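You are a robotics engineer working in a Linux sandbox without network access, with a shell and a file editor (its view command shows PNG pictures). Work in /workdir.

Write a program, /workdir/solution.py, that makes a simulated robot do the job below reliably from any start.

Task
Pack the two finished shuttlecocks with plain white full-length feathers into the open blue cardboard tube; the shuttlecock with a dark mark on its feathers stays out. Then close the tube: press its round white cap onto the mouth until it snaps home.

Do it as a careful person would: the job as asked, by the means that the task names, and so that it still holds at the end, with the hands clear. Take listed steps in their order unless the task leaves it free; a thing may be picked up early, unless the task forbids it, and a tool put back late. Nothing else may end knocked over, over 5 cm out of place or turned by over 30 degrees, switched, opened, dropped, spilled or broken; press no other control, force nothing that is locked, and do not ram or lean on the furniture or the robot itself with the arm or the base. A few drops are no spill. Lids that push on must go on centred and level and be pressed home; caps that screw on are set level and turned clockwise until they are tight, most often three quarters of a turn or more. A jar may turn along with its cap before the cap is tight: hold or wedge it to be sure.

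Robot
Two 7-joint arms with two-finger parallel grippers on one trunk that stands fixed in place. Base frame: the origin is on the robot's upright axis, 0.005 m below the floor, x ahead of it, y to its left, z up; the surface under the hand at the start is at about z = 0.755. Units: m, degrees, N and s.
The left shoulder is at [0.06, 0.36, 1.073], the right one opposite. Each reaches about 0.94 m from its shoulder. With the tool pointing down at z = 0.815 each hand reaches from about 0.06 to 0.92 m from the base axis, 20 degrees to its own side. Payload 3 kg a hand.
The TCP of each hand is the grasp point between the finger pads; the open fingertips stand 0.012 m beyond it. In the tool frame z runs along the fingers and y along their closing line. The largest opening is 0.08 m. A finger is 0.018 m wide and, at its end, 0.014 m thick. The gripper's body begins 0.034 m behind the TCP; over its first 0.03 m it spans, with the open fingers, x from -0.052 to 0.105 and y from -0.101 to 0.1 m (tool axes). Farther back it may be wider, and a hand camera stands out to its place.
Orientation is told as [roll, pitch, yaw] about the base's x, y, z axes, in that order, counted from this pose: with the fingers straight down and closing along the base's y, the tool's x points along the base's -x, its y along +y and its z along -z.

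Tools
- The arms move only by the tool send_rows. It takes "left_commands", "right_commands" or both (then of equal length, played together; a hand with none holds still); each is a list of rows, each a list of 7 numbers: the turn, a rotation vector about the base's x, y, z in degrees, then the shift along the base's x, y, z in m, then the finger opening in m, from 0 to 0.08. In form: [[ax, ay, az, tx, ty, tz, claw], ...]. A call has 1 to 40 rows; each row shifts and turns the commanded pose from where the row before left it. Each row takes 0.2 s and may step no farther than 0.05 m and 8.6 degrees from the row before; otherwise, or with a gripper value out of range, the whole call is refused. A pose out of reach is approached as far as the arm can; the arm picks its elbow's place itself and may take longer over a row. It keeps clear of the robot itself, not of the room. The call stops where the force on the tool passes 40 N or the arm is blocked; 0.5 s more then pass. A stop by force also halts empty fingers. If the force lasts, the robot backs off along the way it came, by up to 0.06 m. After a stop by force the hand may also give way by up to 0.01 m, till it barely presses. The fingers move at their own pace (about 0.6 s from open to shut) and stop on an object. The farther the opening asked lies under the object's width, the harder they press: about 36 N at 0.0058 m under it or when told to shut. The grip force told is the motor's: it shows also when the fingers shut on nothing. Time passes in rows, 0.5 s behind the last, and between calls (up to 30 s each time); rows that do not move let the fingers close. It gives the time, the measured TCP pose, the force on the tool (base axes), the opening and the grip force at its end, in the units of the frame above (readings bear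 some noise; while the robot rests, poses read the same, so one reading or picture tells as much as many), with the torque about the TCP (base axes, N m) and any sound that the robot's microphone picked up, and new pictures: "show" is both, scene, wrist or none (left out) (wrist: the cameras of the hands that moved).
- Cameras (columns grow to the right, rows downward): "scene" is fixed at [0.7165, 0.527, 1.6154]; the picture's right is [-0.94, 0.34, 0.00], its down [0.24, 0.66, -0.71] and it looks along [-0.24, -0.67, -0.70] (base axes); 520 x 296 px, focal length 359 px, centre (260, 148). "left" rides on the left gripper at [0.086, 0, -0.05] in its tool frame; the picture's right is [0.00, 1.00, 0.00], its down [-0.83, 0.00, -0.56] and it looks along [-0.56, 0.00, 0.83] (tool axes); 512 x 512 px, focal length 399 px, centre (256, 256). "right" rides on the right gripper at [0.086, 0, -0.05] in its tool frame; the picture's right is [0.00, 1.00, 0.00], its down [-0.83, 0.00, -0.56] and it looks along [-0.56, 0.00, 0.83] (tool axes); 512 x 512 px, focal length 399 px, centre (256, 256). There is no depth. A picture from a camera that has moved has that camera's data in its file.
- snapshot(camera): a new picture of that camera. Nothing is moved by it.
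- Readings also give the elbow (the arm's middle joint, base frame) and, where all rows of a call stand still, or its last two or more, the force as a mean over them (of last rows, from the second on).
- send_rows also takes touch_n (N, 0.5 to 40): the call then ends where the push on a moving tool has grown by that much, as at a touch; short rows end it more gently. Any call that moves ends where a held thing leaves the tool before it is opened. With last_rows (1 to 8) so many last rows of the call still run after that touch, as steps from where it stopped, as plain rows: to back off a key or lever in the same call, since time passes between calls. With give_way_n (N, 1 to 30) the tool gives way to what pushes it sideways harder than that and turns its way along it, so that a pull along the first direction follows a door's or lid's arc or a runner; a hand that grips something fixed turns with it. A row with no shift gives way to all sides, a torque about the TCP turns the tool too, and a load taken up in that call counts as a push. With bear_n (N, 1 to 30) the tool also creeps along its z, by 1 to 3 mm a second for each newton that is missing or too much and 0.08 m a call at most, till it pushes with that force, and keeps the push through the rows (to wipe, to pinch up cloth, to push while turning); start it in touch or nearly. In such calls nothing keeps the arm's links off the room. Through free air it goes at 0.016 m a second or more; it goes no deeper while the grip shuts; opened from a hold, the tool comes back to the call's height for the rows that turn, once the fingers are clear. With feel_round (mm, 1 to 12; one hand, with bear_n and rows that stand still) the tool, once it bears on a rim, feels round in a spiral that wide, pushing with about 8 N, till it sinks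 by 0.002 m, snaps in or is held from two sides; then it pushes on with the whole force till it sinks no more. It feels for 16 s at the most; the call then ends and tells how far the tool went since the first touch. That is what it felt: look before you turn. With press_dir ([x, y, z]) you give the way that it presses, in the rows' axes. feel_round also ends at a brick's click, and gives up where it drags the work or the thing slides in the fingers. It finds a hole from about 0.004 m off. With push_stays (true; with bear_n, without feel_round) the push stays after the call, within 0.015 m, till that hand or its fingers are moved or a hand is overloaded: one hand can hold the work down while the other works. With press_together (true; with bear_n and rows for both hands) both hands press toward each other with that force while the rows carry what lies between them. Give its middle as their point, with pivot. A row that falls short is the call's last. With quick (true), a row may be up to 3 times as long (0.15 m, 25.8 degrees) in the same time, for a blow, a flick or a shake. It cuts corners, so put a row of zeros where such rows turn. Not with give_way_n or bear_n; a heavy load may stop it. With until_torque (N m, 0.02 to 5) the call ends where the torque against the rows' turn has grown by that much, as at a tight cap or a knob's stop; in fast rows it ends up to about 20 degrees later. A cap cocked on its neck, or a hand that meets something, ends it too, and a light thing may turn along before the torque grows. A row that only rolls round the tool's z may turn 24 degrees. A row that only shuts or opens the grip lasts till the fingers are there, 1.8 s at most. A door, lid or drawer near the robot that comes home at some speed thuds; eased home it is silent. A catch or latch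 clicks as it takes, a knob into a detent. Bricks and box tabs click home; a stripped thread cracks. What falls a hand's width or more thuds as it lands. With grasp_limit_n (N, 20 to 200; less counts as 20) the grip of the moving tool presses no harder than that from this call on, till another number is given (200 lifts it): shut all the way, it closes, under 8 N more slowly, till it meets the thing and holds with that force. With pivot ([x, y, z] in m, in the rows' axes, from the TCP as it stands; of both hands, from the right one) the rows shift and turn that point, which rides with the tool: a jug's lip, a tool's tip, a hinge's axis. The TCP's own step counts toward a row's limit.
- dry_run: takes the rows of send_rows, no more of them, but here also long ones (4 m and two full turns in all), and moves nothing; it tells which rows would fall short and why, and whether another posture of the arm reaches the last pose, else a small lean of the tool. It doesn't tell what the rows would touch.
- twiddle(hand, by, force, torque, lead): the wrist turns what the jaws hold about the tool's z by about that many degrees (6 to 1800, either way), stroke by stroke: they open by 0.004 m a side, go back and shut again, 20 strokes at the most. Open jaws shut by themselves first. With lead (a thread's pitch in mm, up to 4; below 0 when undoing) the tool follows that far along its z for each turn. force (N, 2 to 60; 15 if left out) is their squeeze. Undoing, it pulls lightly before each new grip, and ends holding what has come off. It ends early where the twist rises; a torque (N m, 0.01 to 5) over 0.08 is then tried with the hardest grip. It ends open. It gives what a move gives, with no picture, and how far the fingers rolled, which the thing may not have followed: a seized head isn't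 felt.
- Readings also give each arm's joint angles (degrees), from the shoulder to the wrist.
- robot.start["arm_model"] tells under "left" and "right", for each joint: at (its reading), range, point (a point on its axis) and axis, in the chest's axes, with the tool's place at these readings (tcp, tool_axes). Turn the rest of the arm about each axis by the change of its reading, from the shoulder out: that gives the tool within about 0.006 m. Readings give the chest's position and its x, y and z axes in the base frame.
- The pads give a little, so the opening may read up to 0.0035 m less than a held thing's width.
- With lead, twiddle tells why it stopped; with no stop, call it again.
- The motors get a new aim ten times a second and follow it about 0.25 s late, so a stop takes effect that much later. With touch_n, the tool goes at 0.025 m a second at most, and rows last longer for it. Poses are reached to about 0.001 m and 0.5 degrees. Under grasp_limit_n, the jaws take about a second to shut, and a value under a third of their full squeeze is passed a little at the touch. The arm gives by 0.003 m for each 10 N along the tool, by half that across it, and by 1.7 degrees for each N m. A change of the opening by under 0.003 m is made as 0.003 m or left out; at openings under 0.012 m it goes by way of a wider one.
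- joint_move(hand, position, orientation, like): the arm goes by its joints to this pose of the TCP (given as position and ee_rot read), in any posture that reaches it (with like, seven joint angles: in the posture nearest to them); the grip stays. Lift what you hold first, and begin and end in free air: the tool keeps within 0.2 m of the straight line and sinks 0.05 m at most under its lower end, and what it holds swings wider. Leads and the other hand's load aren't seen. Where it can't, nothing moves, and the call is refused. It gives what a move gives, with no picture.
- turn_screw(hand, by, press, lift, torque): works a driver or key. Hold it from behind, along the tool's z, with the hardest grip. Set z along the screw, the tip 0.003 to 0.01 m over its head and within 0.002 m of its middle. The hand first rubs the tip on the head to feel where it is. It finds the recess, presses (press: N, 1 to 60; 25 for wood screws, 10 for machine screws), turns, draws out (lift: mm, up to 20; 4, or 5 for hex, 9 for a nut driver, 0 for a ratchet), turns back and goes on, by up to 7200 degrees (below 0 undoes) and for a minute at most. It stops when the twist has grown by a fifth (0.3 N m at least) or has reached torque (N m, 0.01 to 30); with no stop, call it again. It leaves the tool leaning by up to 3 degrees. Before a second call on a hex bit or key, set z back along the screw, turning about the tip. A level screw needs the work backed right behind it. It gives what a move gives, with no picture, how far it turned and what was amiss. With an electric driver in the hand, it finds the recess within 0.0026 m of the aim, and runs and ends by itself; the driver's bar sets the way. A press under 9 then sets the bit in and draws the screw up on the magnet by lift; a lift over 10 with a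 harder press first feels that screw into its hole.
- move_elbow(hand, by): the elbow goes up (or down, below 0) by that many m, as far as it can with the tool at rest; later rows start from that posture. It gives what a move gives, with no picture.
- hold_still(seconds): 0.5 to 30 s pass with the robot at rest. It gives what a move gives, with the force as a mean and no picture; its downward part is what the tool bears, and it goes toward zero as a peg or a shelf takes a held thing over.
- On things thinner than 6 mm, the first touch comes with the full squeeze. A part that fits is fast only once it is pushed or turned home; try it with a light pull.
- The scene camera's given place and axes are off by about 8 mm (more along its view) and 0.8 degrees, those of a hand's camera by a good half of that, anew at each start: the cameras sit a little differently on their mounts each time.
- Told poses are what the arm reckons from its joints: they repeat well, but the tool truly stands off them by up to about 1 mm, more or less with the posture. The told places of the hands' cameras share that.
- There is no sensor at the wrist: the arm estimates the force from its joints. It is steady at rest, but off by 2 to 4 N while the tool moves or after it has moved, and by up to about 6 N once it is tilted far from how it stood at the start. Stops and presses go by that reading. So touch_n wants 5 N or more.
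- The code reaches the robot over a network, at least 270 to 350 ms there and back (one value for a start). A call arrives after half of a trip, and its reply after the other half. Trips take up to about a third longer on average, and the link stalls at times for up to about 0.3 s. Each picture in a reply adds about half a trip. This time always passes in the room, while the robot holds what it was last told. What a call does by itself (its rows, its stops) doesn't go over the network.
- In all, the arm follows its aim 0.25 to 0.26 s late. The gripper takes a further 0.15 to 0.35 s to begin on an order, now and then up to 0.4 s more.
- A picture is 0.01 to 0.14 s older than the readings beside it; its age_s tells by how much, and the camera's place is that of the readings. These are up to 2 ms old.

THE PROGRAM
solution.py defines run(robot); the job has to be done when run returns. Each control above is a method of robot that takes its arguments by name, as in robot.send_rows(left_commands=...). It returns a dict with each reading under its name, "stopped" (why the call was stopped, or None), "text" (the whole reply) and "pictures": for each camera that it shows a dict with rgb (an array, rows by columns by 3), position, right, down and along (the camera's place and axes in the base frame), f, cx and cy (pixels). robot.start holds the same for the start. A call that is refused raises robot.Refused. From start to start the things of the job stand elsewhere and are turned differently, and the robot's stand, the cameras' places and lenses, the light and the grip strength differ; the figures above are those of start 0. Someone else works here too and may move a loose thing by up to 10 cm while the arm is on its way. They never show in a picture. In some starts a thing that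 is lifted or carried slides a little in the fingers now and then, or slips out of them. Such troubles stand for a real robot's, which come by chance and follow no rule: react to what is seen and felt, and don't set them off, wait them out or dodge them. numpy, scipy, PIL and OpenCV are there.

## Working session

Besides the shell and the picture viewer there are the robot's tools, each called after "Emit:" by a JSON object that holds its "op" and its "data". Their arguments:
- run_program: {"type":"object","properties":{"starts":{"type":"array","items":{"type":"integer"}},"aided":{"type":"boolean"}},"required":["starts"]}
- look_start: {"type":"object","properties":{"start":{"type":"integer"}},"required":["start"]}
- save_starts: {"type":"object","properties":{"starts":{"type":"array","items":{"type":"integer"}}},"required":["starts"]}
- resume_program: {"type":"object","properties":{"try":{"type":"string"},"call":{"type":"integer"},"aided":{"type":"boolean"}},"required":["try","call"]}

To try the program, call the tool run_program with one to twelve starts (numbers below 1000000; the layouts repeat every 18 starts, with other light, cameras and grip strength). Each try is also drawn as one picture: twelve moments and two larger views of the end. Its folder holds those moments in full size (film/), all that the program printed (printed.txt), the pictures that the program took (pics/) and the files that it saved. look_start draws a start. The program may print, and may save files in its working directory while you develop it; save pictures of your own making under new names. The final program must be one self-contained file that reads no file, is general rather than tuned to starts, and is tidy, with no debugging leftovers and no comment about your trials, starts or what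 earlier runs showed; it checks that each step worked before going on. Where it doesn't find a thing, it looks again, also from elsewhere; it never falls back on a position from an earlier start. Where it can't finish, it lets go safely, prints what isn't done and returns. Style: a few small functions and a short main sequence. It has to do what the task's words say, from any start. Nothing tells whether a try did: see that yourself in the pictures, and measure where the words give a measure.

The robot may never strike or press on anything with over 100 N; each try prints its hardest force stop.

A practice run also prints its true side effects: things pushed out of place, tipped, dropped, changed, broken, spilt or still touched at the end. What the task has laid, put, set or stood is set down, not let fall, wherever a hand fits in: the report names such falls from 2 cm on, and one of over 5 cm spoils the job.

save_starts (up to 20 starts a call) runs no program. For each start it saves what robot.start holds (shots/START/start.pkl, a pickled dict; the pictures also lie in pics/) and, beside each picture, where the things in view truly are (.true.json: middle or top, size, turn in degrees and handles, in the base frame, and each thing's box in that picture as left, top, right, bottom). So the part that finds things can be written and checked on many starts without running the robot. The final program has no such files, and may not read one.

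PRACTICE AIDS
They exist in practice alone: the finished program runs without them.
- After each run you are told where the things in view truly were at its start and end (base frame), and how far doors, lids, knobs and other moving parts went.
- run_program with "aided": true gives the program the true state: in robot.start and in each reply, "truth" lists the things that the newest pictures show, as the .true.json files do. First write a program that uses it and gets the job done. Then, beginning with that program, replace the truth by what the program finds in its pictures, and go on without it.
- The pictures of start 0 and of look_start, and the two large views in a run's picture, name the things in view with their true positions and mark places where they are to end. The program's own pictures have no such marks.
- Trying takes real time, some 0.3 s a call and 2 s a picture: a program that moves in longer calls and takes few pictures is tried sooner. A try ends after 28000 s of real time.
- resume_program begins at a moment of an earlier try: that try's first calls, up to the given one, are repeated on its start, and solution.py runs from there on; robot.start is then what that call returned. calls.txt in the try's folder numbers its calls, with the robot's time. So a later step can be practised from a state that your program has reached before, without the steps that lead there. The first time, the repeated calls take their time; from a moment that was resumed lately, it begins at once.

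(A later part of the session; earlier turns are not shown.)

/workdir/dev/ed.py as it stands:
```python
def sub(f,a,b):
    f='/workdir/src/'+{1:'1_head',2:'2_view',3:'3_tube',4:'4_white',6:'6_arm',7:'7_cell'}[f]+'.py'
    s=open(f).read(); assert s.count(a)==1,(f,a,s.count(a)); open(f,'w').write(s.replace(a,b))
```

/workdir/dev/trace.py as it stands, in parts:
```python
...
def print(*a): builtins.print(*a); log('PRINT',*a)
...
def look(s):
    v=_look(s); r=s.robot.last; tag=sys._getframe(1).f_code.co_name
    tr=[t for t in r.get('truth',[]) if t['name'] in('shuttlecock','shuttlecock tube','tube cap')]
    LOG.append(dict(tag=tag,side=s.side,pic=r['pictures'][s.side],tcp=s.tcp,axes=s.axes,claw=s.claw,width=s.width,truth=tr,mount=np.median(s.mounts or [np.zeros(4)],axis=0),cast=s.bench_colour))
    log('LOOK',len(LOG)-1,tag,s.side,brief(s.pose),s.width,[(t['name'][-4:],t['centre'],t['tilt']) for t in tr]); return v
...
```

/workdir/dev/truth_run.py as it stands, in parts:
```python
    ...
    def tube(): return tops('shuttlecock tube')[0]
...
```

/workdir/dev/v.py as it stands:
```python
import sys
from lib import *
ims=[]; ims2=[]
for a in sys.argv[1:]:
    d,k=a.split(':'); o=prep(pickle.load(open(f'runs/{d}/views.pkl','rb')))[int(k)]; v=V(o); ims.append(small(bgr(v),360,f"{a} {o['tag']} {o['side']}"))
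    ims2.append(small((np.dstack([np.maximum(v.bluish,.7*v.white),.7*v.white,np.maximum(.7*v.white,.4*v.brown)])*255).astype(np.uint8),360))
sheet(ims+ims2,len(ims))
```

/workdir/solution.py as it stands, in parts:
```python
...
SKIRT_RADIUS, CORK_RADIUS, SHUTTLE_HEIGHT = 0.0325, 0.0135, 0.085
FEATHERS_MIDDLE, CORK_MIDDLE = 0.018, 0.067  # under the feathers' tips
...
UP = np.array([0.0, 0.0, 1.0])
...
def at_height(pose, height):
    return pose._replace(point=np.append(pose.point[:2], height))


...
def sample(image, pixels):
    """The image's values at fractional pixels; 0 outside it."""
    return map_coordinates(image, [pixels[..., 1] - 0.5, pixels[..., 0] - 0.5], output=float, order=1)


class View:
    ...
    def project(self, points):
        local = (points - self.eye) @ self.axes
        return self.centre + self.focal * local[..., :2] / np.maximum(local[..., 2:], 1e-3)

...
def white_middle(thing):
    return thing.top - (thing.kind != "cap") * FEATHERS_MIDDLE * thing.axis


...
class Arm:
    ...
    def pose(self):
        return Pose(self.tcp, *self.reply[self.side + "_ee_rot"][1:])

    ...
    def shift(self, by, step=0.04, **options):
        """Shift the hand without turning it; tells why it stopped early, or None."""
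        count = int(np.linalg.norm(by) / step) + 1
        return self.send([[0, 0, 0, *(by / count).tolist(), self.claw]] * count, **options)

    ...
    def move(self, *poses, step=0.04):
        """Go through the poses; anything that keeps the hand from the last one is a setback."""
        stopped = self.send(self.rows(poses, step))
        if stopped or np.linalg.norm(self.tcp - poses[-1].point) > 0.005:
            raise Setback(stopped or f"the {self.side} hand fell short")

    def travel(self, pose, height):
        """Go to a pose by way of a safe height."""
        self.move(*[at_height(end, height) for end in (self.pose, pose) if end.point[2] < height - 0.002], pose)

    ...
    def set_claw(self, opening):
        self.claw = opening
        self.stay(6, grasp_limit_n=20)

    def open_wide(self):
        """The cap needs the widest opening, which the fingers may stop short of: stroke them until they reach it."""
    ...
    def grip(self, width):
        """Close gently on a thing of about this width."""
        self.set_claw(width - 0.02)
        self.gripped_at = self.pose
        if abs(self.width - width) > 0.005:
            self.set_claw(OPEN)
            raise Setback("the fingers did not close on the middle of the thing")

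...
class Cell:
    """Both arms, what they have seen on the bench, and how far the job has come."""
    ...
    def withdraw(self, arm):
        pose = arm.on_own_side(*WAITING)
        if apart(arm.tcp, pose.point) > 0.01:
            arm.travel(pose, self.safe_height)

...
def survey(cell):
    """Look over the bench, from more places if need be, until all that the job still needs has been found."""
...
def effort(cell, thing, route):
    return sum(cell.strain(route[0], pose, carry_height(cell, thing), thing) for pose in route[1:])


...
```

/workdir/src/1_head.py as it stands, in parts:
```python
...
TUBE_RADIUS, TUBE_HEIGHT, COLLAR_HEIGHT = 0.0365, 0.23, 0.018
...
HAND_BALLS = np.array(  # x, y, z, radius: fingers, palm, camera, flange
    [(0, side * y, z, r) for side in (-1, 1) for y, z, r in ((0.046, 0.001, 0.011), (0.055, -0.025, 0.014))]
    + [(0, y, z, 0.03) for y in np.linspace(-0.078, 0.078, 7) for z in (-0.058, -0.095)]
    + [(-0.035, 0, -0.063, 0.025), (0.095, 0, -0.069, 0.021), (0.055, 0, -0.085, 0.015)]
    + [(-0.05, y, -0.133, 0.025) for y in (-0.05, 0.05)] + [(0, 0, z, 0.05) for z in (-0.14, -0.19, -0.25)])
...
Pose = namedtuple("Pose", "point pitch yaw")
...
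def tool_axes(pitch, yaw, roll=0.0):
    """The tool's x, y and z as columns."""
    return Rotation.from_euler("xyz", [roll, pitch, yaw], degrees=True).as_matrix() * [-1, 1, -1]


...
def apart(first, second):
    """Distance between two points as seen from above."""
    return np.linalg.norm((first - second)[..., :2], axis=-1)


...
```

```bash
cd /workdir; cd dev && python3 - <<'EOF'
from ed import sub
sub(1,'''FEATHERS_MIDDLE, CORK_MIDDLE = 0.018, 0.067  # under the feathers' tips
''','''FEATHERS_MIDDLE, CORK_MIDDLE = 0.018, 0.067  # under the feathers' tips
GRIP_DEPTH, GRIP_WIDTH = 0.012, 0.063  # deep enough for the pads to bear on the skirt's side, not on its rim
''')
sub(4,'''    found = [thing for thing in found if sample(top, view.project(np.array([[*white_middle(thing)[:2], bench]]))).all()]
''','''    found = [thing for thing in found if sample(top, view.project(np.array([[*footing(thing), bench]]))).all()]
''')
sub(4,'''def lying(middle, yaw):''','''def footing(thing):
    """The x and y at which a thing's weight rests."""
    return (thing.top - CORK_MIDDLE * thing.axis)[:2]


def lying(middle, yaw):''')
sub(7,'''thing.top - 0.005 * thing.axis *''','''thing.top - GRIP_DEPTH * thing.axis *''')
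sub(7,'''arm.grip(2 * SKIRT_RADIUS)''','''arm.grip(GRIP_WIDTH)''')
EOF
cd ..; cat dev/resume.py; cat src/*.py dev/trace.py dev/resume.py > solution.py; echo "PACKED=0" >> solution.py
```

```text
# ---- resume shim (not part of the program)
_ci=Cell.__init__
def _init(s,robot):
    log('START KEYS',list(robot.start)); 
    robot.start.setdefault('pictures',{})
    for h in('left','right'):
        robot.start.update({k:v for k,v in robot.send_rows(**{h+'_commands':[[0,0,0,0,0,0,.08]]*6}).items() if k!='pictures'})
        robot.start['pictures'][h]=robot.snapshot(camera=h)['pictures'][h]
    _ci(s,robot); s.packed=PACKED
    for a in s.arms: a.widest=max(a.widest,.0799); a.open_wide(); a.mounts=[]
Cell.__init__=_init
```

Emit:
{"op": "resume_program", "data": {"try": "048_start2000", "call": 18, "aided": true}}

```text
start 2000: the program ran to its end; ended at 663 s after 259 calls; force stops 0; side effects: none; picture: runs/055_start2000/film.png
truly, at the start (base frame, m): shuttlecock middle [0.43, 0.256, 0.789], turned 131.0 degrees; shuttlecock tube middle [0.578, 0.183, 0.861], turned -19.0 degrees; shuttlecock middle [0.448, 0.06, 0.789], turned 173.0 degrees
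truly, at the end (base frame, m): shuttlecock middle [0.396, 0.181, 0.765], turned -83.0 degrees; shuttlecock tube middle [0.578, 0.183, 0.861], turned -19.0 degrees
Setback: the right hand fell short
Setback: the right hand fell short
Setback: the right hand fell short
Setback: the right hand fell short
Setback: the right hand fell short
Setback: the right hand fell short
Setback: the right hand fell short
Setback: the right hand fell short
Setback: the right hand fell short
Setback: the right hand fell short
Not done: 1 of 2 shuttlecocks are packed and the tube is not closed.
```

```bash
cd /workdir; grep -v '^   [ft]' runs/055_start2000/log.txt | sed 's/\[(.*//' | sed -n 14,50p | cut -c1-330; python3 - <<'EOF'
import pickle
J=pickle.load(open('runs/055_start2000/joints.pkl','rb'))
for j in J[14:42]: print(j[0],j[1],j[2],j[4],j[5])
d=pickle.load(open(__import__('glob').glob('shots/*/start.pkl')[0],'rb')); print(d['arm_model']['right']['range'],d['arm_model']['right']['at'])
EOF
```

```text
LOOK 6 look_at_mouth left P([543.7, 188.3, 1048.3],-25,-9) 0.08 
   see_tube -> [<tube [577.8, 183.0, 975.9] ax[-0.0, -0.0] 0.97>, None, True]
LOOK 7 survey left P([499.9, 130.4, 1219.8],12,-0) 0.08 
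LOOK 8 survey right P([500.2, -129.7, 1220.9],12,0) 0.08 
LOOK 9 inspect_tube right P([562.3, 158.7, 1082.2],-15,46) 0.08 
   see_tube -> [<tube [578.7, 182.6, 976.7] ax[-0.01, -0.0] 0.96>, None, True]
   survey -> [<lying [348.0, 175.9, 778.0] ax[-0.96, -0.08] 1.11>, <cap [517.2, -49.6, 760.7] ax[0.0, 0.0] 0.93>]
None dry_run ['every row is in reach']
   plan -> [right, P([359.6, 176.9, 774.8],-30,5), P([578.7, 182.6, 991.7],45,-44)]
LOOK 10 approach left P([420.1, 490.3, 1199.3],-10,-50) 0.08 
LOOK 11 approach right P([317.3, 173.9, 848.8],-30,5) 0.08 
   approach -> [right, <lying [339.7, 175.7, 778.0] ax[-0.96, -0.03] 0.78>, P([351.2, 176.7, 774.8],-30,5), P([578.7, 182.6, 991.7],45,-44)]
LOOK 12 carry_to_tube right P([578.5, 182.8, 1077.2],45,-44) 0.0651 
135.3 send_rows ['right hand out of reach, approached as far as the arm can: row 3 (row 3: the arm is stretched; short by 0.007 m and 3.0 degrees)']
PRINT Setback: the right hand fell short
145.7 send_rows ["stopped in row 10 (right hand): the force on the tool changed by as much as was asked; the commanded pose now lies on the row's line, as far along as the tool got"]
LOOK 13 survey right P([499.1, -130.1, 1219.9],12,0) 0.08 
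LOOK 14 survey left P([500.0, 131.1, 1221.0],12,0) 0.08 
LOOK 15 inspect_tube left P([549.5, 190.8, 1084.0],-15,-19) 0.08 
   see_tube -> [<tube [578.0, 183.2, 975.7] ax[-0.0, -0.0] 0.97>, None, True]
   survey -> [<lying [348.1, 178.1, 777.0] ax[-0.96, -0.03] 1.12>, <cap [514.2, -43.1, 759.7] ax[0.0, 0.0] 0.95>]
None dry_run ['every row is in reach']
   plan -> [right, P([359.7, 178.5, 773.8],-30,2), P([578.0, 183.2, 990.7],45,-44)]
LOOK 16 approach left P([421.3, 487.3, 1198.8],-10,-50) 0.08 
LOOK 17 approach right P([317.1, 175.9, 848.8],-29,2) 0.08 
   approach -> [right, <lying [344.5, 177.5, 777.0] ax[-0.96, 0.0] 0.78>, P([356.1, 177.9, 773.8],-30,2), P([578.0, 183.2, 990.7],45,-44)]
LOOK 18 carry_to_tube right P([576.8, 182.9, 1075.5],45,-44) 0.0655 
192.3 send_rows ['right hand out of reach, approached as far as the arm can: row 3 (row 3: the arm is stretched; short by 0.005 m and 2.0 degrees)']
PRINT Setback: the right hand fell short
202.9 send_rows ["stopped in row 10 (right hand): the force on the tool changed by as much as was asked; the commanded pose now lies on the row's line, as far along as the tool got"]
LOOK 19 survey right P([500.4, -129.1, 1219.2],12,0) 0.08 
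LOOK 20 survey left P([499.3, 129.6, 1220.6],12,0) 0.08 
LOOK 21 inspect_tube left P([556.5, 189.0, 1081.1],-15,-19) 0.08 
   see_tube -> [<tube [577.9, 182.9, 975.8] ax[-0.0, -0.0] 0.98>, None, True]
   survey -> [<lying [348.1, 177.5, 777.1] ax[-0.96, -0.05] 1.12>, <cap [514.3, -44.6, 759.8] ax[0.0, 0.0] 0.94>]
None dry_run ['every row is in reach']
   plan -> [right, P([359.6, 178.1, 773.9],-30,3), P([577.9, 182.9, 990.8],45,-44)]
89.1 left [3.5, -0.3, 15.6, 117.9, 0.2, 62.3, 10.1] [0.5774, 0.1811, 1.0775] [-0.1, 0.0, -8.9]
90.8 left [3.3, -0.3, 15.4, 118.0, 0.3, 62.2, 9.8] [0.5777, 0.1832, 1.0767] [-0.1, 0.0, -8.8]
93.8 left [3.6, 5.0, 15.3, 124.5, -1.5, 50.7, 10.9] [0.5775, 0.1847, 0.9948] [-0.2, 0.0, -8.8]
96.6 left [3.7, 5.2, 15.3, 124.2, -1.8, 51.0, 11.3] [0.5774, 0.1841, 0.9945] [0.1, 0.2, -8.8]
98.5 left [3.9, -13.6, 16.3, 145.8, -2.5, 22.7, 13.9] [0.5437, 0.1883, 1.0483] [-0.2, -25.1, -8.8]
101.5 left [6.7, -4.6, 17.8, 99.9, 6.1, 95.5, 24.3] [0.4999, 0.1304, 1.2198] [0.3, 12.0, -0.1]
104.9 left [0.8, -36.4, -19.5, 133.4, -2.1, 77.4, -65.2] [0.4201, 0.4903, 1.1993] [-0.3, -10.2, -50.0]
107.7 right [17.3, -4.2, 7.9, 99.5, 5.4, 95.6, 24.9] [0.5002, -0.1297, 1.2209] [-0.3, 12.0, 0.1]
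111.7 right [29.8, 23.7, 19.3, 90.2, -9.8, 52.5, 5.6] [0.5623, 0.1587, 1.0822] [0.1, -15.0, 45.9]
117.5 right [50.4, 4.2, 19.5, 121.5, -39.3, 47.8, 90.1] [0.3184, 0.1723, 1.0472] [0.3, -29.8, 4.8]
120.1 right [56.0, 25.8, 11.5, 121.4, -62.9, 34.9, 114.3] [0.3173, 0.1739, 0.8488] [-0.5, -29.5, 5.3]
125.4 right [60.3, 37.4, 2.7, 114.4, -68.1, 28.0, 118.7] [0.3515, 0.1775, 0.774] [0.0, -29.2, 5.0]
128.2 right [60.3, 37.3, 2.7, 114.4, -68.1, 28.0, 118.7] [0.3516, 0.1775, 0.7742] [0.1, -29.2, 5.0]
133.1 right [26.2, 46.6, 16.9, 56.2, 32.4, 85.7, 77.9] [0.5785, 0.1828, 1.0772] [0.3, 44.9, -43.7]
135.3 right [36.9, 58.7, 11.3, 26.0, 17.3, 97.3, 88.8] [0.5812, 0.206, 1.1011] [-0.4, 26.9, -43.9]
136.8 right [36.9, 58.7, 11.3, 26.0, 17.4, 97.3, 88.8] [0.5815, 0.206, 1.101] [-0.3, 26.9, -43.9]
138.2 right [36.9, 58.7, 11.3, 26.0, 17.4, 97.3, 88.8] [0.5815, 0.206, 1.101] [-0.3, 26.9, -43.9]
142.8 right [63.3, 35.1, -0.4, 115.7, -63.6, 26.8, 115.4] [0.3514, 0.1783, 0.7899] [0.2, -28.9, 4.9]
145.7 right [63.8, 37.3, -1.1, 114.6, -64.9, 26.1, 117.0] [0.352, 0.1779, 0.7744] [0.1, -28.9, 5.0]
148.0 right [63.7, 37.3, -1.1, 114.6, -64.8, 26.1, 117.0] [0.352, 0.1779, 0.7744] [0.1, -28.9, 4.9]
152.6 right [38.0, -4.8, -12.0, 100.4, 4.3, 94.9, 26.0] [0.4991, -0.1301, 1.2199] [0.1, 11.8, 0.1]
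156.7 right [33.9, -49.6, -40.7, 132.5, -22.7, 82.2, -45.6] [0.4211, -0.4889, 1.1996] [-0.1, -10.1, 50.2]
160.3 left [4.5, -4.7, 19.7, 99.8, 6.5, 95.5, 24.3] [0.5, 0.1311, 1.221] [0.0, 12.0, 0.3]
162.9 left [4.2, -12.9, 14.5, 135.1, 4.7, 42.6, -3.3] [0.5495, 0.1908, 1.084] [0.1, -14.8, -19.0]
169.5 left [-0.6, -36.4, -17.9, 134.0, -1.5, 76.6, -65.3] [0.4213, 0.4873, 1.1988] [0.3, -10.1, -50.0]
174.5 right [27.8, 7.7, 43.7, 119.1, -43.1, 52.3, 95.2] [0.3194, 0.1771, 1.0447] [0.1, -29.6, 1.8]
177.7 right [42.9, 28.5, 26.2, 119.8, -67.7, 41.6, 118.8] [0.3171, 0.1759, 0.8488] [0.0, -29.2, 1.9]
182.3 right [63.4, 37.8, -0.4, 113.6, -64.5, 28.6, 118.7] [0.3561, 0.1781, 0.7736] [-0.3, -29.8, 2.5]
[[-164.0, 164.0], [-99.0, 99.0], [-164.0, 164.0], [6.0, 174.0], [-164.0, 164.0], [-33.0, 179.0], [-209.0, 119.0]] [5.47, -13.93, 7.89, 106.97, 1.88, 86.86, 13.05]
```

```bash
cd /workdir; grep -A3 'LOOK 12 ' runs/055_start2000/log.txt | cut -c1-330; python3 dev/v.py 055_start2000:11 055_start2000:12 055_start2000:18; grep -h 'LOOK.*carry_to_tube' runs/04[0-7]*/log.txt | grep -oP '\],\K-?\d+(?=,-?\d+\) )' | sort -n | uniq -c | tr '\n' ';'
```

```text
LOOK 12 carry_to_tube right P([578.5, 182.8, 1077.2],45,-44) 0.0651 [('cock', [0.578, 0.18, 1.035], 6), ('tube', [0.578, 0.183, 0.861], 0), ('cock', [0.578, 0.182, 0.793], 1), (' cap', [0.516, -0.045, 0.753], 0)]
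   fit_tube -> <tube [578.7, 182.6, 976.7] ax[0.0, 0.0] 0.00>
135.3 send_rows ['right hand out of reach, approached as far as the arm can: row 3 (row 3: the arm is stretched; short by 0.007 m and 3.0 degrees)']
PRINT Setback: the right hand fell short
      1 -65;      8 -60;      1 -55;      1 -50;      2 -45;      2 -40;      5 -35;      3 -30;      5 -25;      6 -20;      2 -15;     11 -10;      8 -5;     13 -0;     34 0;
```

View /workdir/dev/m.png

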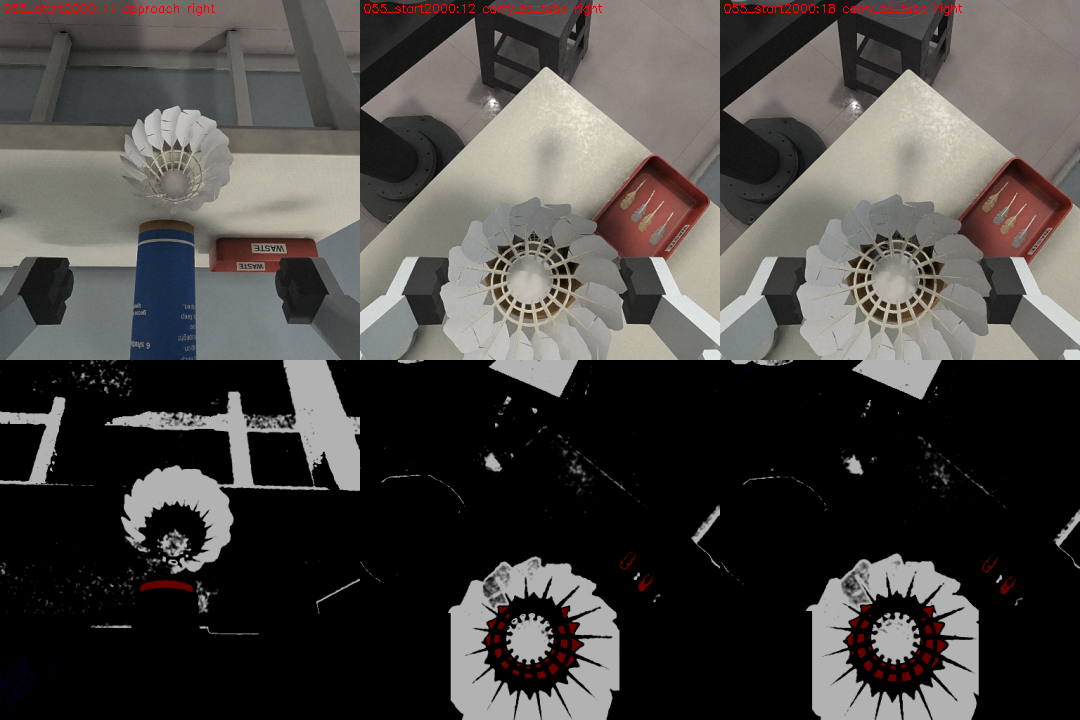

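```bash
cd /workdir; cd dev && python3 - <<'EOF'
from ed import sub
sub(7,'''        arm.travel(at_height(pose, height), height)
        view = arm.look()
''','''        lookout = pose._replace(pitch=min(upright, 0))  # the camera has to see past the held thing
        arm.travel(at_height(lookout, height), height)
        view = arm.look()
''')
EOF
cd ..; cat dev/inject.py; cat src/*.py dev/trace.py dev/resume.py > solution.py; echo "PACKED=0" >> solution.py
```

```text
# ---- injected slips (not part of the program)
_seed=int(abs(float(np.sum(np.array([0]))))); _st={'n':0}
def hook(robot,n,k):
    if n!='send_rows': return None
    if 'rng' not in _st:
        _st['rng']=np.random.default_rng(int(np.asarray(robot.start['pictures']['scene']['rgb']).sum())); _st['frac']=_st['rng'].uniform(*FRAC); _st['done']=0
    key=[x for x in k if x.endswith('_commands')][0]; rows=k[key]; claw=rows[0][6]
    if _st['done'] or abs(claw-(WHAT-0.02))>1e-4 or sum(r[5] for r in rows)<0.1: return None
    _st['done']=1; m=max(1,int(_st['frac']*len(rows)))
    robot.send_rows(**{key:rows[:m]+[r[:6]+[.08] for r in rows[m:m+3]]+[[0,0,0,0,0,0,.08]]*3})
    r=dict(robot.send_rows(**{key:[[0,0,0,0,0,0,claw]]*4})); r['stopped']='injected slip'; print('INJECT slip at',r[key.split('_')[0]+'_position'])
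    return r
```

Emit:
{"op": "resume_program", "data": {"try": "048_start2000", "call": 18, "aided": true}}

```text
start 2000: the program ran to its end; ended at 225 s after 91 calls; force stops 0; side effects: none; picture: runs/056_start2000/film.png
truly, at the start (base frame, m): shuttlecock middle [0.43, 0.256, 0.789], turned 131.0 degrees; shuttlecock tube middle [0.578, 0.183, 0.861], turned -19.0 degrees; shuttlecock middle [0.448, 0.06, 0.789], turned 173.0 degrees
truly, at the end (base frame, m): shuttlecock tube middle [0.579, 0.183, 0.861], turned -19.0 degrees; tube cap middle [0.579, 0.183, 0.973], turned -74.0 degrees
Done: the plain shuttlecocks are in the tube and the cap has snapped home.
```

```bash
cd /workdir; cat src/*.py > solution.py; cat >> solution.py <<'EOF'
SHUTTLECOCKS=3
def run(robot):
    cell=Cell(robot)
    for _ in range(7):
        try: survey(cell)
        except Setback as e: print(e)
    for a in cell.arms: cell.withdraw(a); a.move(a.pose._replace(pitch=-70,yaw=0)); a.look()
EOF
cat dev/trace.py >> solution.py
```

```text
(no output)
```

Emit:
{"op": "run_program", "data": {"starts": [2000], "aided": true}}

```text
start 2000: the program ran to its end; ended at 479 s after 195 calls; force stops 0; side effects: none; picture: runs/057_start2000/film.png
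truly, at the start (base frame, m): shuttlecock middle [0.43, 0.256, 0.789], turned 131.0 degrees; shuttlecock tube middle [0.578, 0.183, 0.861], turned -19.0 degrees; shuttlecock middle [0.448, 0.06, 0.789], turned 173.0 degrees
truly, at the end (base frame, m): shuttlecock middle [0.43, 0.256, 0.789], turned 131.0 degrees; shuttlecock tube middle [0.578, 0.183, 0.861], turned -19.0 degrees; shuttlecock middle [0.448, 0.06, 0.789], turned 173.0 degrees
```

```bash
cd /workdir; grep 'send_rows' runs/057_start2000/log.txt | cut -c1-250; python3 - <<'EOF'
import pickle,numpy as np
J=pickle.load(open('runs/057_start2000/joints.pkl','rb'))
for side in('left','right'):
  L=[j for j in J if j[1]==side]
  for k,j in enumerate(L):
    if (k<12 and side=='left') or abs(j[4][2]-1.22)<.003: print(j[0],j[1],np.round(j[2]).astype(int),np.round(j[4],2),np.round(j[5]),np.round(j[3],2))
EOF
```

```text
5.5 left [ 10  -4  15 100   6  95  25] [0.5  0.13 1.22] [ 0. 12.  0.] [0.11 0.33 1.39]
9.3 left [  5 -38 -22 134  -5  78 -63] [0.42 0.49 1.2 ] [  0. -10. -50.] [-0.07  0.4   1.37]
27.0 left [ 10  -1  -6 106  -2  80 -20] [0.6  0.33 1.16] [  0.   5. -24.] [0.14 0.36 1.39]
31.3 left [24  8 10 98 13 95 33] [0.47 0.03 1.13] [-0. 25. -0.] [0.17 0.3  1.38]
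35.1 left [ 14 -40 -29 133 -10  78 -58] [0.42 0.49 1.2 ] [  0. -10. -50.] [-0.08  0.44  1.36]
53.4 left [ 27  26 -29  78  13  79 -82] [0.74 0.3  1.12] [ -0.   0. -80.] [0.26 0.3  1.32]
58.5 left [ 49  29 -31  75  14  80  -1] [0.68 0.05 1.12] [  0.   0. -20.] [0.23 0.22 1.32]
62.5 left [ 35 -51 -42 132 -24  83 -45] [0.42 0.49 1.2 ] [ -0. -10. -50.] [-0.08  0.52  1.32]
76.9 left [ 40  -4 -14 100   4  95  27] [0.5  0.13 1.22] [ 0. 12.  0.] [0.12 0.34 1.39]
79.4 left [ 40 -12 -20 135  -7  42   5] [0.55 0.19 1.08] [  0. -15. -19.] [0.08 0.38 1.4 ]
84.5 left [ 34  -1 -30 105  -2  80 -21] [0.6  0.33 1.16] [ -0.   5. -25.] [0.14 0.36 1.39]
87.3 left [ 27 -46 -37 133 -18  80 -50] [0.42 0.49 1.2 ] [  1. -10. -50.] [-0.08  0.49  1.34]
135.6 left [ 15  -4  10 100   6  95  25] [0.5  0.13 1.22] [-0. 12.  0.] [0.11 0.33 1.39]
213.4 left [ 48  -5 -21 100   4  95  26] [0.5  0.13 1.22] [-0. 12. -0.] [0.11 0.34 1.39]
271.3 left [ 21  -5   4 101   5  95  25] [0.5  0.13 1.22] [-0. 12.  0.] [0.11 0.34 1.4 ]
347.9 left [ 59  -5 -32 100   3  95  28] [0.5  0.13 1.22] [ 0. 12.  0.] [0.12 0.35 1.39]
406.5 left [ 27  -4  -2 100   5  95  26] [0.5  0.13 1.22] [ 0. 12. -0.] [0.11 0.34 1.39]
12.1 right [27 -4 -1 99  5 96 26] [ 0.5  -0.13  1.22] [-0. 12. -0.] [ 0.12 -0.33  1.39]
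69.7 right [ -1  -5  25 100   7  95  24] [ 0.5  -0.13  1.22] [ 0. 12. -0.] [ 0.11 -0.33  1.39]
143.0 right [ 25  -5   0 100   5  95  25] [ 0.5  -0.13  1.22] [-0. 12.  0.] [ 0.11 -0.34  1.39]
205.6 right [ -4  -5  28 100   7  95  24] [ 0.5  -0.13  1.22] [ 0. 12. -0.] [ 0.11 -0.32  1.39]
277.6 right [ 23  -4   2 100   5  96  26] [ 0.5  -0.13  1.22] [-0. 12. -0.] [ 0.11 -0.33  1.39]
341.5 right [ -5  -5  30 100   7  95  24] [ 0.5  -0.13  1.22] [-0. 12.  0.] [ 0.11 -0.32  1.39]
412.7 right [21 -4  4 99  5 96 26] [ 0.5  -0.13  1.22] [-0. 12. -0.] [ 0.11 -0.33  1.39]
```

```bash
cd /workdir; cat src/*.py dev/trace.py dev/inject.py > solution.py; echo "WHAT=0.063; FRAC=(0.1,0.8)" >> solution.py
```

```text
(no output)
```

Emit:
{"op": "run_program", "data": {"starts": [300,301,302,303,304,305,306,307,308,309,310,311], "aided": true}}

```text
start 300: the program ran to its end; ended at 293 s after 126 calls; force stops 0; side effects: none; picture: runs/058_start300/film.png
truly, at the start (base frame, m): shuttlecock middle [0.648, 0.025, 0.789], turned 66.0 degrees; shuttlecock tube middle [0.71, -0.107, 0.862], turned -30.0 degrees; shuttlecock middle [0.573, -0.08, 0.789], turned 63.0 degrees
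truly, at the end (base frame, m): shuttlecock tube middle [0.71, -0.107, 0.862], turned -30.0 degrees
INJECT slip at [0.641, -0.0936, 1.0753]
Setback: injected slip
Setback: a fallen shuttlecock had to be laid where the hand can take it
Done: the plain shuttlecocks are in the tube and the cap has snapped home.

start 301: the program ran to its end; ended at 287 s after 127 calls; force stops 0; side effects: none; picture: runs/058_start301/film.png
truly, at the start (base frame, m): shuttlecock middle [0.489, 0.102, 0.795], turned -60.0 degrees; shuttlecock tube middle [0.606, 0.185, 0.868], turned 69.0 degrees; shuttlecock middle [0.477, 0.217, 0.795], turned 160.0 degrees; tube cap middle [0.675, -0.049, 0.76], turned -86.0 degrees; feather middle [0.572, -0.194, 0.755], turned -50.0 degrees
truly, at the end (base frame, m): shuttlecock tube middle [0.606, 0.185, 0.868], turned 69.0 degrees; tube cap middle [0.606, 0.185, 0.979], turned -89.0 degrees
INJECT slip at [0.6055, 0.1849, 1.0812]
Setback: injected slip
Setback: a fallen shuttlecock had to be laid where the hand can take it
Done: the plain shuttlecocks are in the tube and the cap has snapped home.

start 302: the program ran to its end; ended at 299 s after 126 calls; force stops 0; side effects: none; picture: runs/058_start302/film.png
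truly, at the start (base frame, m): shuttlecock middle [0.676, 0.133, 0.783], turned 141.0 degrees; shuttlecock tube middle [0.685, -0.02, 0.855], turned -164.0 degrees; shuttlecock middle [0.5, 0.101, 0.783], turned -84.0 degrees
truly, at the end (base frame, m): shuttlecock tube middle [0.682, -0.031, 0.855], turned -165.0 degrees
INJECT slip at [0.6548, 0.0007, 1.0705]
Setback: injected slip
Setback: a fallen shuttlecock had to be laid where the hand can take it
Done: the plain shuttlecocks are in the tube and the cap has snapped home.

start 303: the program ran to its end; ended at 287 s after 124 calls; force stops 0; side effects: none; picture: runs/058_start303/film.png
truly, at the start (base frame, m): shuttlecock middle [0.476, 0.322, 0.785], turned 48.0 degrees; shuttlecock tube middle [0.724, 0.039, 0.858], turned -17.0 degrees; shuttlecock middle [0.428, -0.041, 0.785], turned -55.0 degrees
truly, at the end (base frame, m): shuttlecock tube middle [0.724, 0.039, 0.858], turned -17.0 degrees
INJECT slip at [0.5753, -0.0009, 1.0736]
Setback: injected slip
Setback: a fallen shuttlecock had to be laid where the hand can take it
Done: the plain shuttlecocks are in the tube and the cap has snapped home.

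start 304: the program ran to its end; ended at 289 s after 129 calls; force stops 0; side effects: none; picture: runs/058_start304/film.png
truly, at the start (base frame, m): shuttlecock middle [0.75, -0.057, 0.784], turned -13.0 degrees; shuttlecock tube middle [0.84, 0.075, 0.856], turned 97.0 degrees; shuttlecock middle [0.472, 0.165, 0.784], turned 120.0 degrees
truly, at the end (base frame, m): shuttlecock tube middle [0.844, 0.077, 0.856], turned 103.0 degrees
INJECT slip at [0.8028, 0.084, 1.0711]
Setback: injected slip
Setback: a fallen shuttlecock had to be laid where the hand can take it
Done: the plain shuttlecocks are in the tube and the cap has snapped home.

start 305: the program ran to its end; ended at 229 s after 108 calls; force stops 0; side effects: none; picture: runs/058_start305/film.png
truly, at the start (base frame, m): shuttlecock middle [0.527, -0.014, 0.785], turned -154.0 degrees; shuttlecock tube middle [0.731, -0.256, 0.858], turned 157.0 degrees; shuttlecock middle [0.64, 0.005, 0.785], turned -137.0 degrees
truly, at the end (base frame, m): shuttlecock tube middle [0.732, -0.256, 0.858], turned 157.0 degrees
INJECT slip at [0.5275, -0.014, 0.9978]
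Setback: injected slip
Done: the plain shuttlecocks are in the tube and the cap has snapped home.

start 306: the program ran to its end; ended at 223 s after 108 calls; force stops 0; side effects: none; picture: runs/058_start306/film.png
truly, at the start (base frame, m): shuttlecock middle [0.488, 0.161, 0.784], turned -38.0 degrees; shuttlecock tube middle [0.775, -0.131, 0.857], turned 76.0 degrees; shuttlecock middle [0.567, -0.033, 0.784], turned -56.0 degrees
truly, at the end (base frame, m): shuttlecock tube middle [0.776, -0.131, 0.857], turned 76.0 degrees
INJECT slip at [0.4884, 0.1615, 1.0716]
Setback: injected slip
Done: the plain shuttlecocks are in the tube and the cap has snapped home.

start 307: the program ran to its end; ended at 215 s after 106 calls; force stops 0; side effects: none; picture: runs/058_start307/film.png
truly, at the start (base frame, m): shuttlecock middle [0.463, 0.105, 0.791], turned 24.0 degrees; shuttlecock tube middle [0.857, -0.013, 0.863], turned -84.0 degrees; shuttlecock middle [0.772, -0.146, 0.791], turned 131.0 degrees
truly, at the end (base frame, m): shuttlecock tube middle [0.857, -0.012, 0.863], turned -84.0 degrees
INJECT slip at [0.4643, 0.1063, 1.0048]
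Setback: injected slip
Done: the plain shuttlecocks are in the tube and the cap has snapped home.

start 308: the program ran to its end; ended at 213 s after 107 calls; force stops 0; side effects: none; picture: runs/058_start308/film.png
truly, at the start (base frame, m): shuttlecock middle [0.43, 0.256, 0.794], turned 131.0 degrees; shuttlecock tube middle [0.578, 0.183, 0.867], turned -19.0 degrees; shuttlecock middle [0.448, 0.06, 0.794], turned 173.0 degrees
truly, at the end (base frame, m): shuttlecock tube middle [0.579, 0.183, 0.867], turned -19.0 degrees; tube cap middle [0.579, 0.183, 0.978], turned -74.0 degrees
INJECT slip at [0.548, 0.1979, 1.0822]
Setback: injected slip
Done: the plain shuttlecocks are in the tube and the cap has snapped home.

start 309: the program ran to its end; ended at 268 s after 126 calls; force stops 0; side effects: none; picture: runs/058_start309/film.png
truly, at the start (base frame, m): shuttlecock middle [0.483, 0.223, 0.797], turned -126.0 degrees; shuttlecock tube middle [0.656, -0.078, 0.869], turned -131.0 degrees; shuttlecock middle [0.496, 0.063, 0.797], turned -26.0 degrees
truly, at the end (base frame, m): shuttlecock tube middle [0.657, -0.078, 0.869], turned -131.0 degrees
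INJECT slip at [0.498, 0.0631, 1.0838]
Setback: injected slip
Setback: a fallen shuttlecock had to be laid where the hand can take it
Done: the plain shuttlecocks are in the tube and the cap has snapped home.

start 310: the program ran to its end; ended at 219 s after 108 calls; force stops 0; side effects: none; picture: runs/058_start310/film.png
truly, at the start (base frame, m): shuttlecock middle [0.598, 0.12, 0.798], turned 12.0 degrees; shuttlecock tube middle [0.644, -0.099, 0.87], turned 175.0 degrees; shuttlecock middle [0.517, 0.024, 0.798], turned -101.0 degrees
truly, at the end (base frame, m): shuttlecock tube middle [0.644, -0.099, 0.87], turned 175.0 degrees; feather middle [0.533, -0.435, 0.773], turned 171.0 degrees; feather middle [0.505, -0.422, 0.766], turned -126.0 degrees; feather middle [0.528, -0.469, 0.766], turned -144.0 degrees; feather middle [0.557, -0.436, 0.774], turned -179.0 degrees; feather middle [0.534, -0.417, 0.773], turned 154.0 degrees; feather middle [0.538, -0.468, 0.767], turned -149.0 degrees; feather middle [0.536, -0.444, 0.768], turned 122.0 degrees
INJECT slip at [0.5676, -0.025, 1.084]
Setback: injected slip
Done: the plain shuttlecocks are in the tube and the cap has snapped home.

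start 311: the program ran to its end; ended at 236 s after 112 calls; force stops 0; side effects: none; picture: runs/058_start311/film.png
truly, at the start (base frame, m): shuttlecock middle [0.53, 0.206, 0.79], turned -69.0 degrees; shuttlecock tube middle [0.754, -0.218, 0.863], turned 20.0 degrees; shuttlecock middle [0.455, -0.095, 0.79], turned -147.0 degrees
truly, at the end (base frame, m): shuttlecock tube middle [0.754, -0.218, 0.863], turned 20.0 degrees; feather middle [0.521, -0.53, 0.766], turned 169.0 degrees; feather middle [0.523, -0.513, 0.765], turned 151.0 degrees; feather middle [0.494, -0.516, 0.759], turned -129.0 degrees
INJECT slip at [0.5218, -0.1222, 1.0764]
Setback: injected slip
Done: the plain shuttlecocks are in the tube and the cap has snapped home.
```

```bash
cd /workdir; python3 - <<'EOF'
import re
for s in (302,304):
    L=[l for l in open(f'runs/058_start{s}/log.txt') if not l.startswith(('   f','   t'))]
    last=None
    for k,l in enumerate(L):
        m=re.search(r"\('tube', \[([^\]]*)\], (\d+)",l)
        if m:
            p=[float(x) for x in m.group(1).split(',')]
            if last and max(abs(a-b) for a,b in zip(p,last))>0.002:
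                print(s,k); print(''.join(x[:260].rstrip()+'\n' for x in L[k-6:k+1]))
            last=p
EOF
```

```text
302 38
   plan -> [left, P([636.0, 40.6, 756.6],-30,-10), P([502.8, 200.0, 756.6],-30,-25)]
LOOK 15 approach right P([420.3, -488.6, 1200.4],-10,50) 0.08 [('cock', [0.685, -0.021, 0.787], 2), ('tube', [0.685, -0.02, 0.855], 0), ('cock', [0.662, 0.049, 0.762], 74), (' cap', [0.568, -0.086, 0.747], 0)]
LOOK 16 approach left P([595.0, 48.8, 831.1],-30,-10) 0.08 [('cock', [0.685, -0.021, 0.787], 2), ('tube', [0.685, -0.02, 0.855], 0), ('cock', [0.662, 0.049, 0.762], 74), (' cap', [0.568, -0.086, 0.747], 0)]
   approach -> [left, <lying [703.8, 60.9, 771.5] ax[0.92, 0.28] 0.92>, P([641.5, 44.2, 756.6],-30,-10), P([502.8, 200.0, 756.6],-30,-25)]
162.5 send_rows ["stopped in row 12 (left hand): the force on the tool changed by as much as was asked; the commanded pose now lies on the row's line, as far along as the tool got"]
PRINT Setback: a fallen shuttlecock had to be laid where the hand can take it
LOOK 17 survey left P([499.6, 130.4, 1220.0],12,0) 0.08 [('cock', [0.682, -0.03, 0.787], 1), ('tube', [0.681, -0.031, 0.855], 0), ('cock', [0.528, 0.188, 0.761], 75)]

304 38
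   plan -> [left, P([761.0, 60.2, 756.5],-30,-25), P([513.8, 50.4, 756.5],-30,5)]
LOOK 15 approach right P([419.0, -489.6, 1199.7],-10,50) 0.08 [('cock', [0.835, 0.074, 0.788], 8), ('tube', [0.84, 0.075, 0.856], 0), ('cock', [0.768, 0.034, 0.762], 74), (' cap', [0.656, -0.144, 0.748], 0)]
LOOK 16 approach left P([721.5, 79.1, 831.7],-30,-25) 0.08 [('cock', [0.835, 0.074, 0.788], 8), ('tube', [0.84, 0.075, 0.856], 0), ('cock', [0.768, 0.034, 0.762], 74), (' cap', [0.656, -0.144, 0.748], 0)]
   approach -> [left, <lying [785.7, -8.0, 771.4] ax[0.28, -0.92] 0.84>, P([763.7, 52.7, 756.5],-30,-25), P([513.8, 50.4, 756.5],-30,5)]
141.5 send_rows ["stopped in row 11 (left hand): the force on the tool changed by as much as was asked; the commanded pose now lies on the row's line, as far along as the tool got"]
PRINT Setback: a fallen shuttlecock had to be laid where the hand can take it
LOOK 17 survey left P([500.1, 130.7, 1219.9],12,0) 0.08 [('cock', [0.839, 0.075, 0.788], 8), ('tube', [0.844, 0.077, 0.856], 0), ('cock', [0.552, 0.05, 0.762], 75)]
```

```bash
cd /workdir; cat > dev/g.py <<'EOF'
from lib import *
for p,t in ((Pose(np.array([.6415,.0442,.7566]),-30,-10),[.685,-.02,.97]),(Pose(np.array([.636,.0406,.7566]),-30,-10),[.685,-.02,.97]),(Pose(np.array([.7637,.0527,.7565]),-30,-25),[.84,.075,.971]),(Pose(np.array([.761,.0602,.7565]),-30,-25),[.84,.075,.971])):
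    m=p.point+HAND_BALLS[:,:3]@tool_axes(p.pitch,p.yaw).T
    g=apart(m,np.array(t))-TUBE_RADIUS-HAND_BALLS[:,3]
    k=g.argmin(); print(g.min()*1e3,HAND_BALLS[k]*1e3, (np.append(t[:2],m[k,2])-m[k])@tool_axes(p.pitch,p.yaw)*1e3)
EOF
python3 dev/g.py; grep -B3 'plan -> \[left, P(\[636.0\|plan -> \[left, P(\[761.0' runs/058_start30[24]/log.txt | cut -c1-260;  grep -h see_tube runs/058_start30[24]/log.txt | cut -c1-80 | sed -n '4p;12p'
```

```text
6.854614747687341 [  0. -46.   1.  11.] [-46.32  -9.67  26.74]
11.007581909224799 [  0. -46.   1.  11.] [-50.47  -5.17  29.14]
12.077771837208807 [ 0. 46.  1. 11.] [-51.29   6.46  29.61]
17.348502110205754 [ 0. 46.  1. 11.] [-56.16   0.8   32.42]
runs/058_start302/log.txt-   find_things -> [<lying [703.0, 63.8, 771.5] ax[0.92, 0.3] 0.97>, <cap [568.7, -87.4, 754.2] ax[0.0, 0.0] 0.97>]
runs/058_start302/log.txt-   survey -> [<lying [698.4, 57.3, 771.5] ax[0.93, 0.25] 1.08>, <cap [568.7, -87.4, 754.2] ax[0.0, 0.0] 0.97>]
runs/058_start302/log.txt-None dry_run ['every row is in reach']
runs/058_start302/log.txt:   plan -> [left, P([636.0, 40.6, 756.6],-30,-10), P([502.8, 200.0, 756.6],-30,-25)]
--
runs/058_start304/log.txt-   find_things -> [<lying [784.6, -4.4, 771.4] ax[0.25, -0.93] 1.03>, <cap [655.8, -142.3, 754.1] ax[0.0, 0.0] 0.93>]
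runs/058_start304/log.txt-   survey -> [<lying [783.1, -0.5, 771.4] ax[0.33, -0.91] 1.04>, <cap [655.4, -140.6, 754.1] ax[0.0, 0.0] 0.95>]
runs/058_start304/log.txt-None dry_run ['every row is in reach']
runs/058_start304/log.txt:   plan -> [left, P([761.0, 60.2, 756.5],-30,-25), P([513.8, 50.4, 756.5],-30,5)]
   see_tube -> [<tube [685.4, -19.4, 970.2] ax[-0.01, -0.01] 0.97>, None, True]
   see_tube -> [<tube [839.6, 75.3, 970.1] ax[-0.01, 0.0] 0.99>, None, True]
```

```bash
cd /workdir; cd dev && python3 - <<'EOF'
from ed import sub
sub(7,'''        if (np.linalg.norm(thing.top - old.top) < 0.012 and np.linalg.norm(thing.axis - old.axis) < 0.08
                and thing.upturned == old.upturned):
            return arm, thing, grasp._replace(point=grasp.point + thing.top - old.top), release
''','''        grasp = grasp._replace(point=grasp.point + thing.top - old.top)
        if lies_alike(thing, old) and effort(cell, thing, (arm, grasp)) < np.inf:
            return arm, thing, grasp, release
''')
sub(4,'''def distinct(things):''','''def lies_alike(thing, other):
    return (np.linalg.norm(thing.top - other.top) < 0.012 and np.linalg.norm(thing.axis - other.axis) < 0.08
            and thing.upturned == other.upturned)


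def distinct(things):''')
EOF
cd ..; cat > dev/inject2.py <<'EOF'

# ---- injected cap slip over the tube (not part of the program)
_seat=seat_cap; _d={}
def seat_cap(cell,arm):
    if not _d:
        _d['x']=1; rng=np.random.default_rng(int(abs(cell.tube.top[0])*1e6))
        off=np.append(rng.normal(0,0.004,2),-rng.uniform(0,0.025)); arm.shift(off)
        c=arm.claw; arm.open_wide(); arm.shift(0.02*UP); arm.set_claw(c); print('INJECT',off.round(4))
    return _seat(cell,arm)
EOF
cat src/*.py dev/trace.py dev/inject2.py > solution.py
```

```text
(no output)
```

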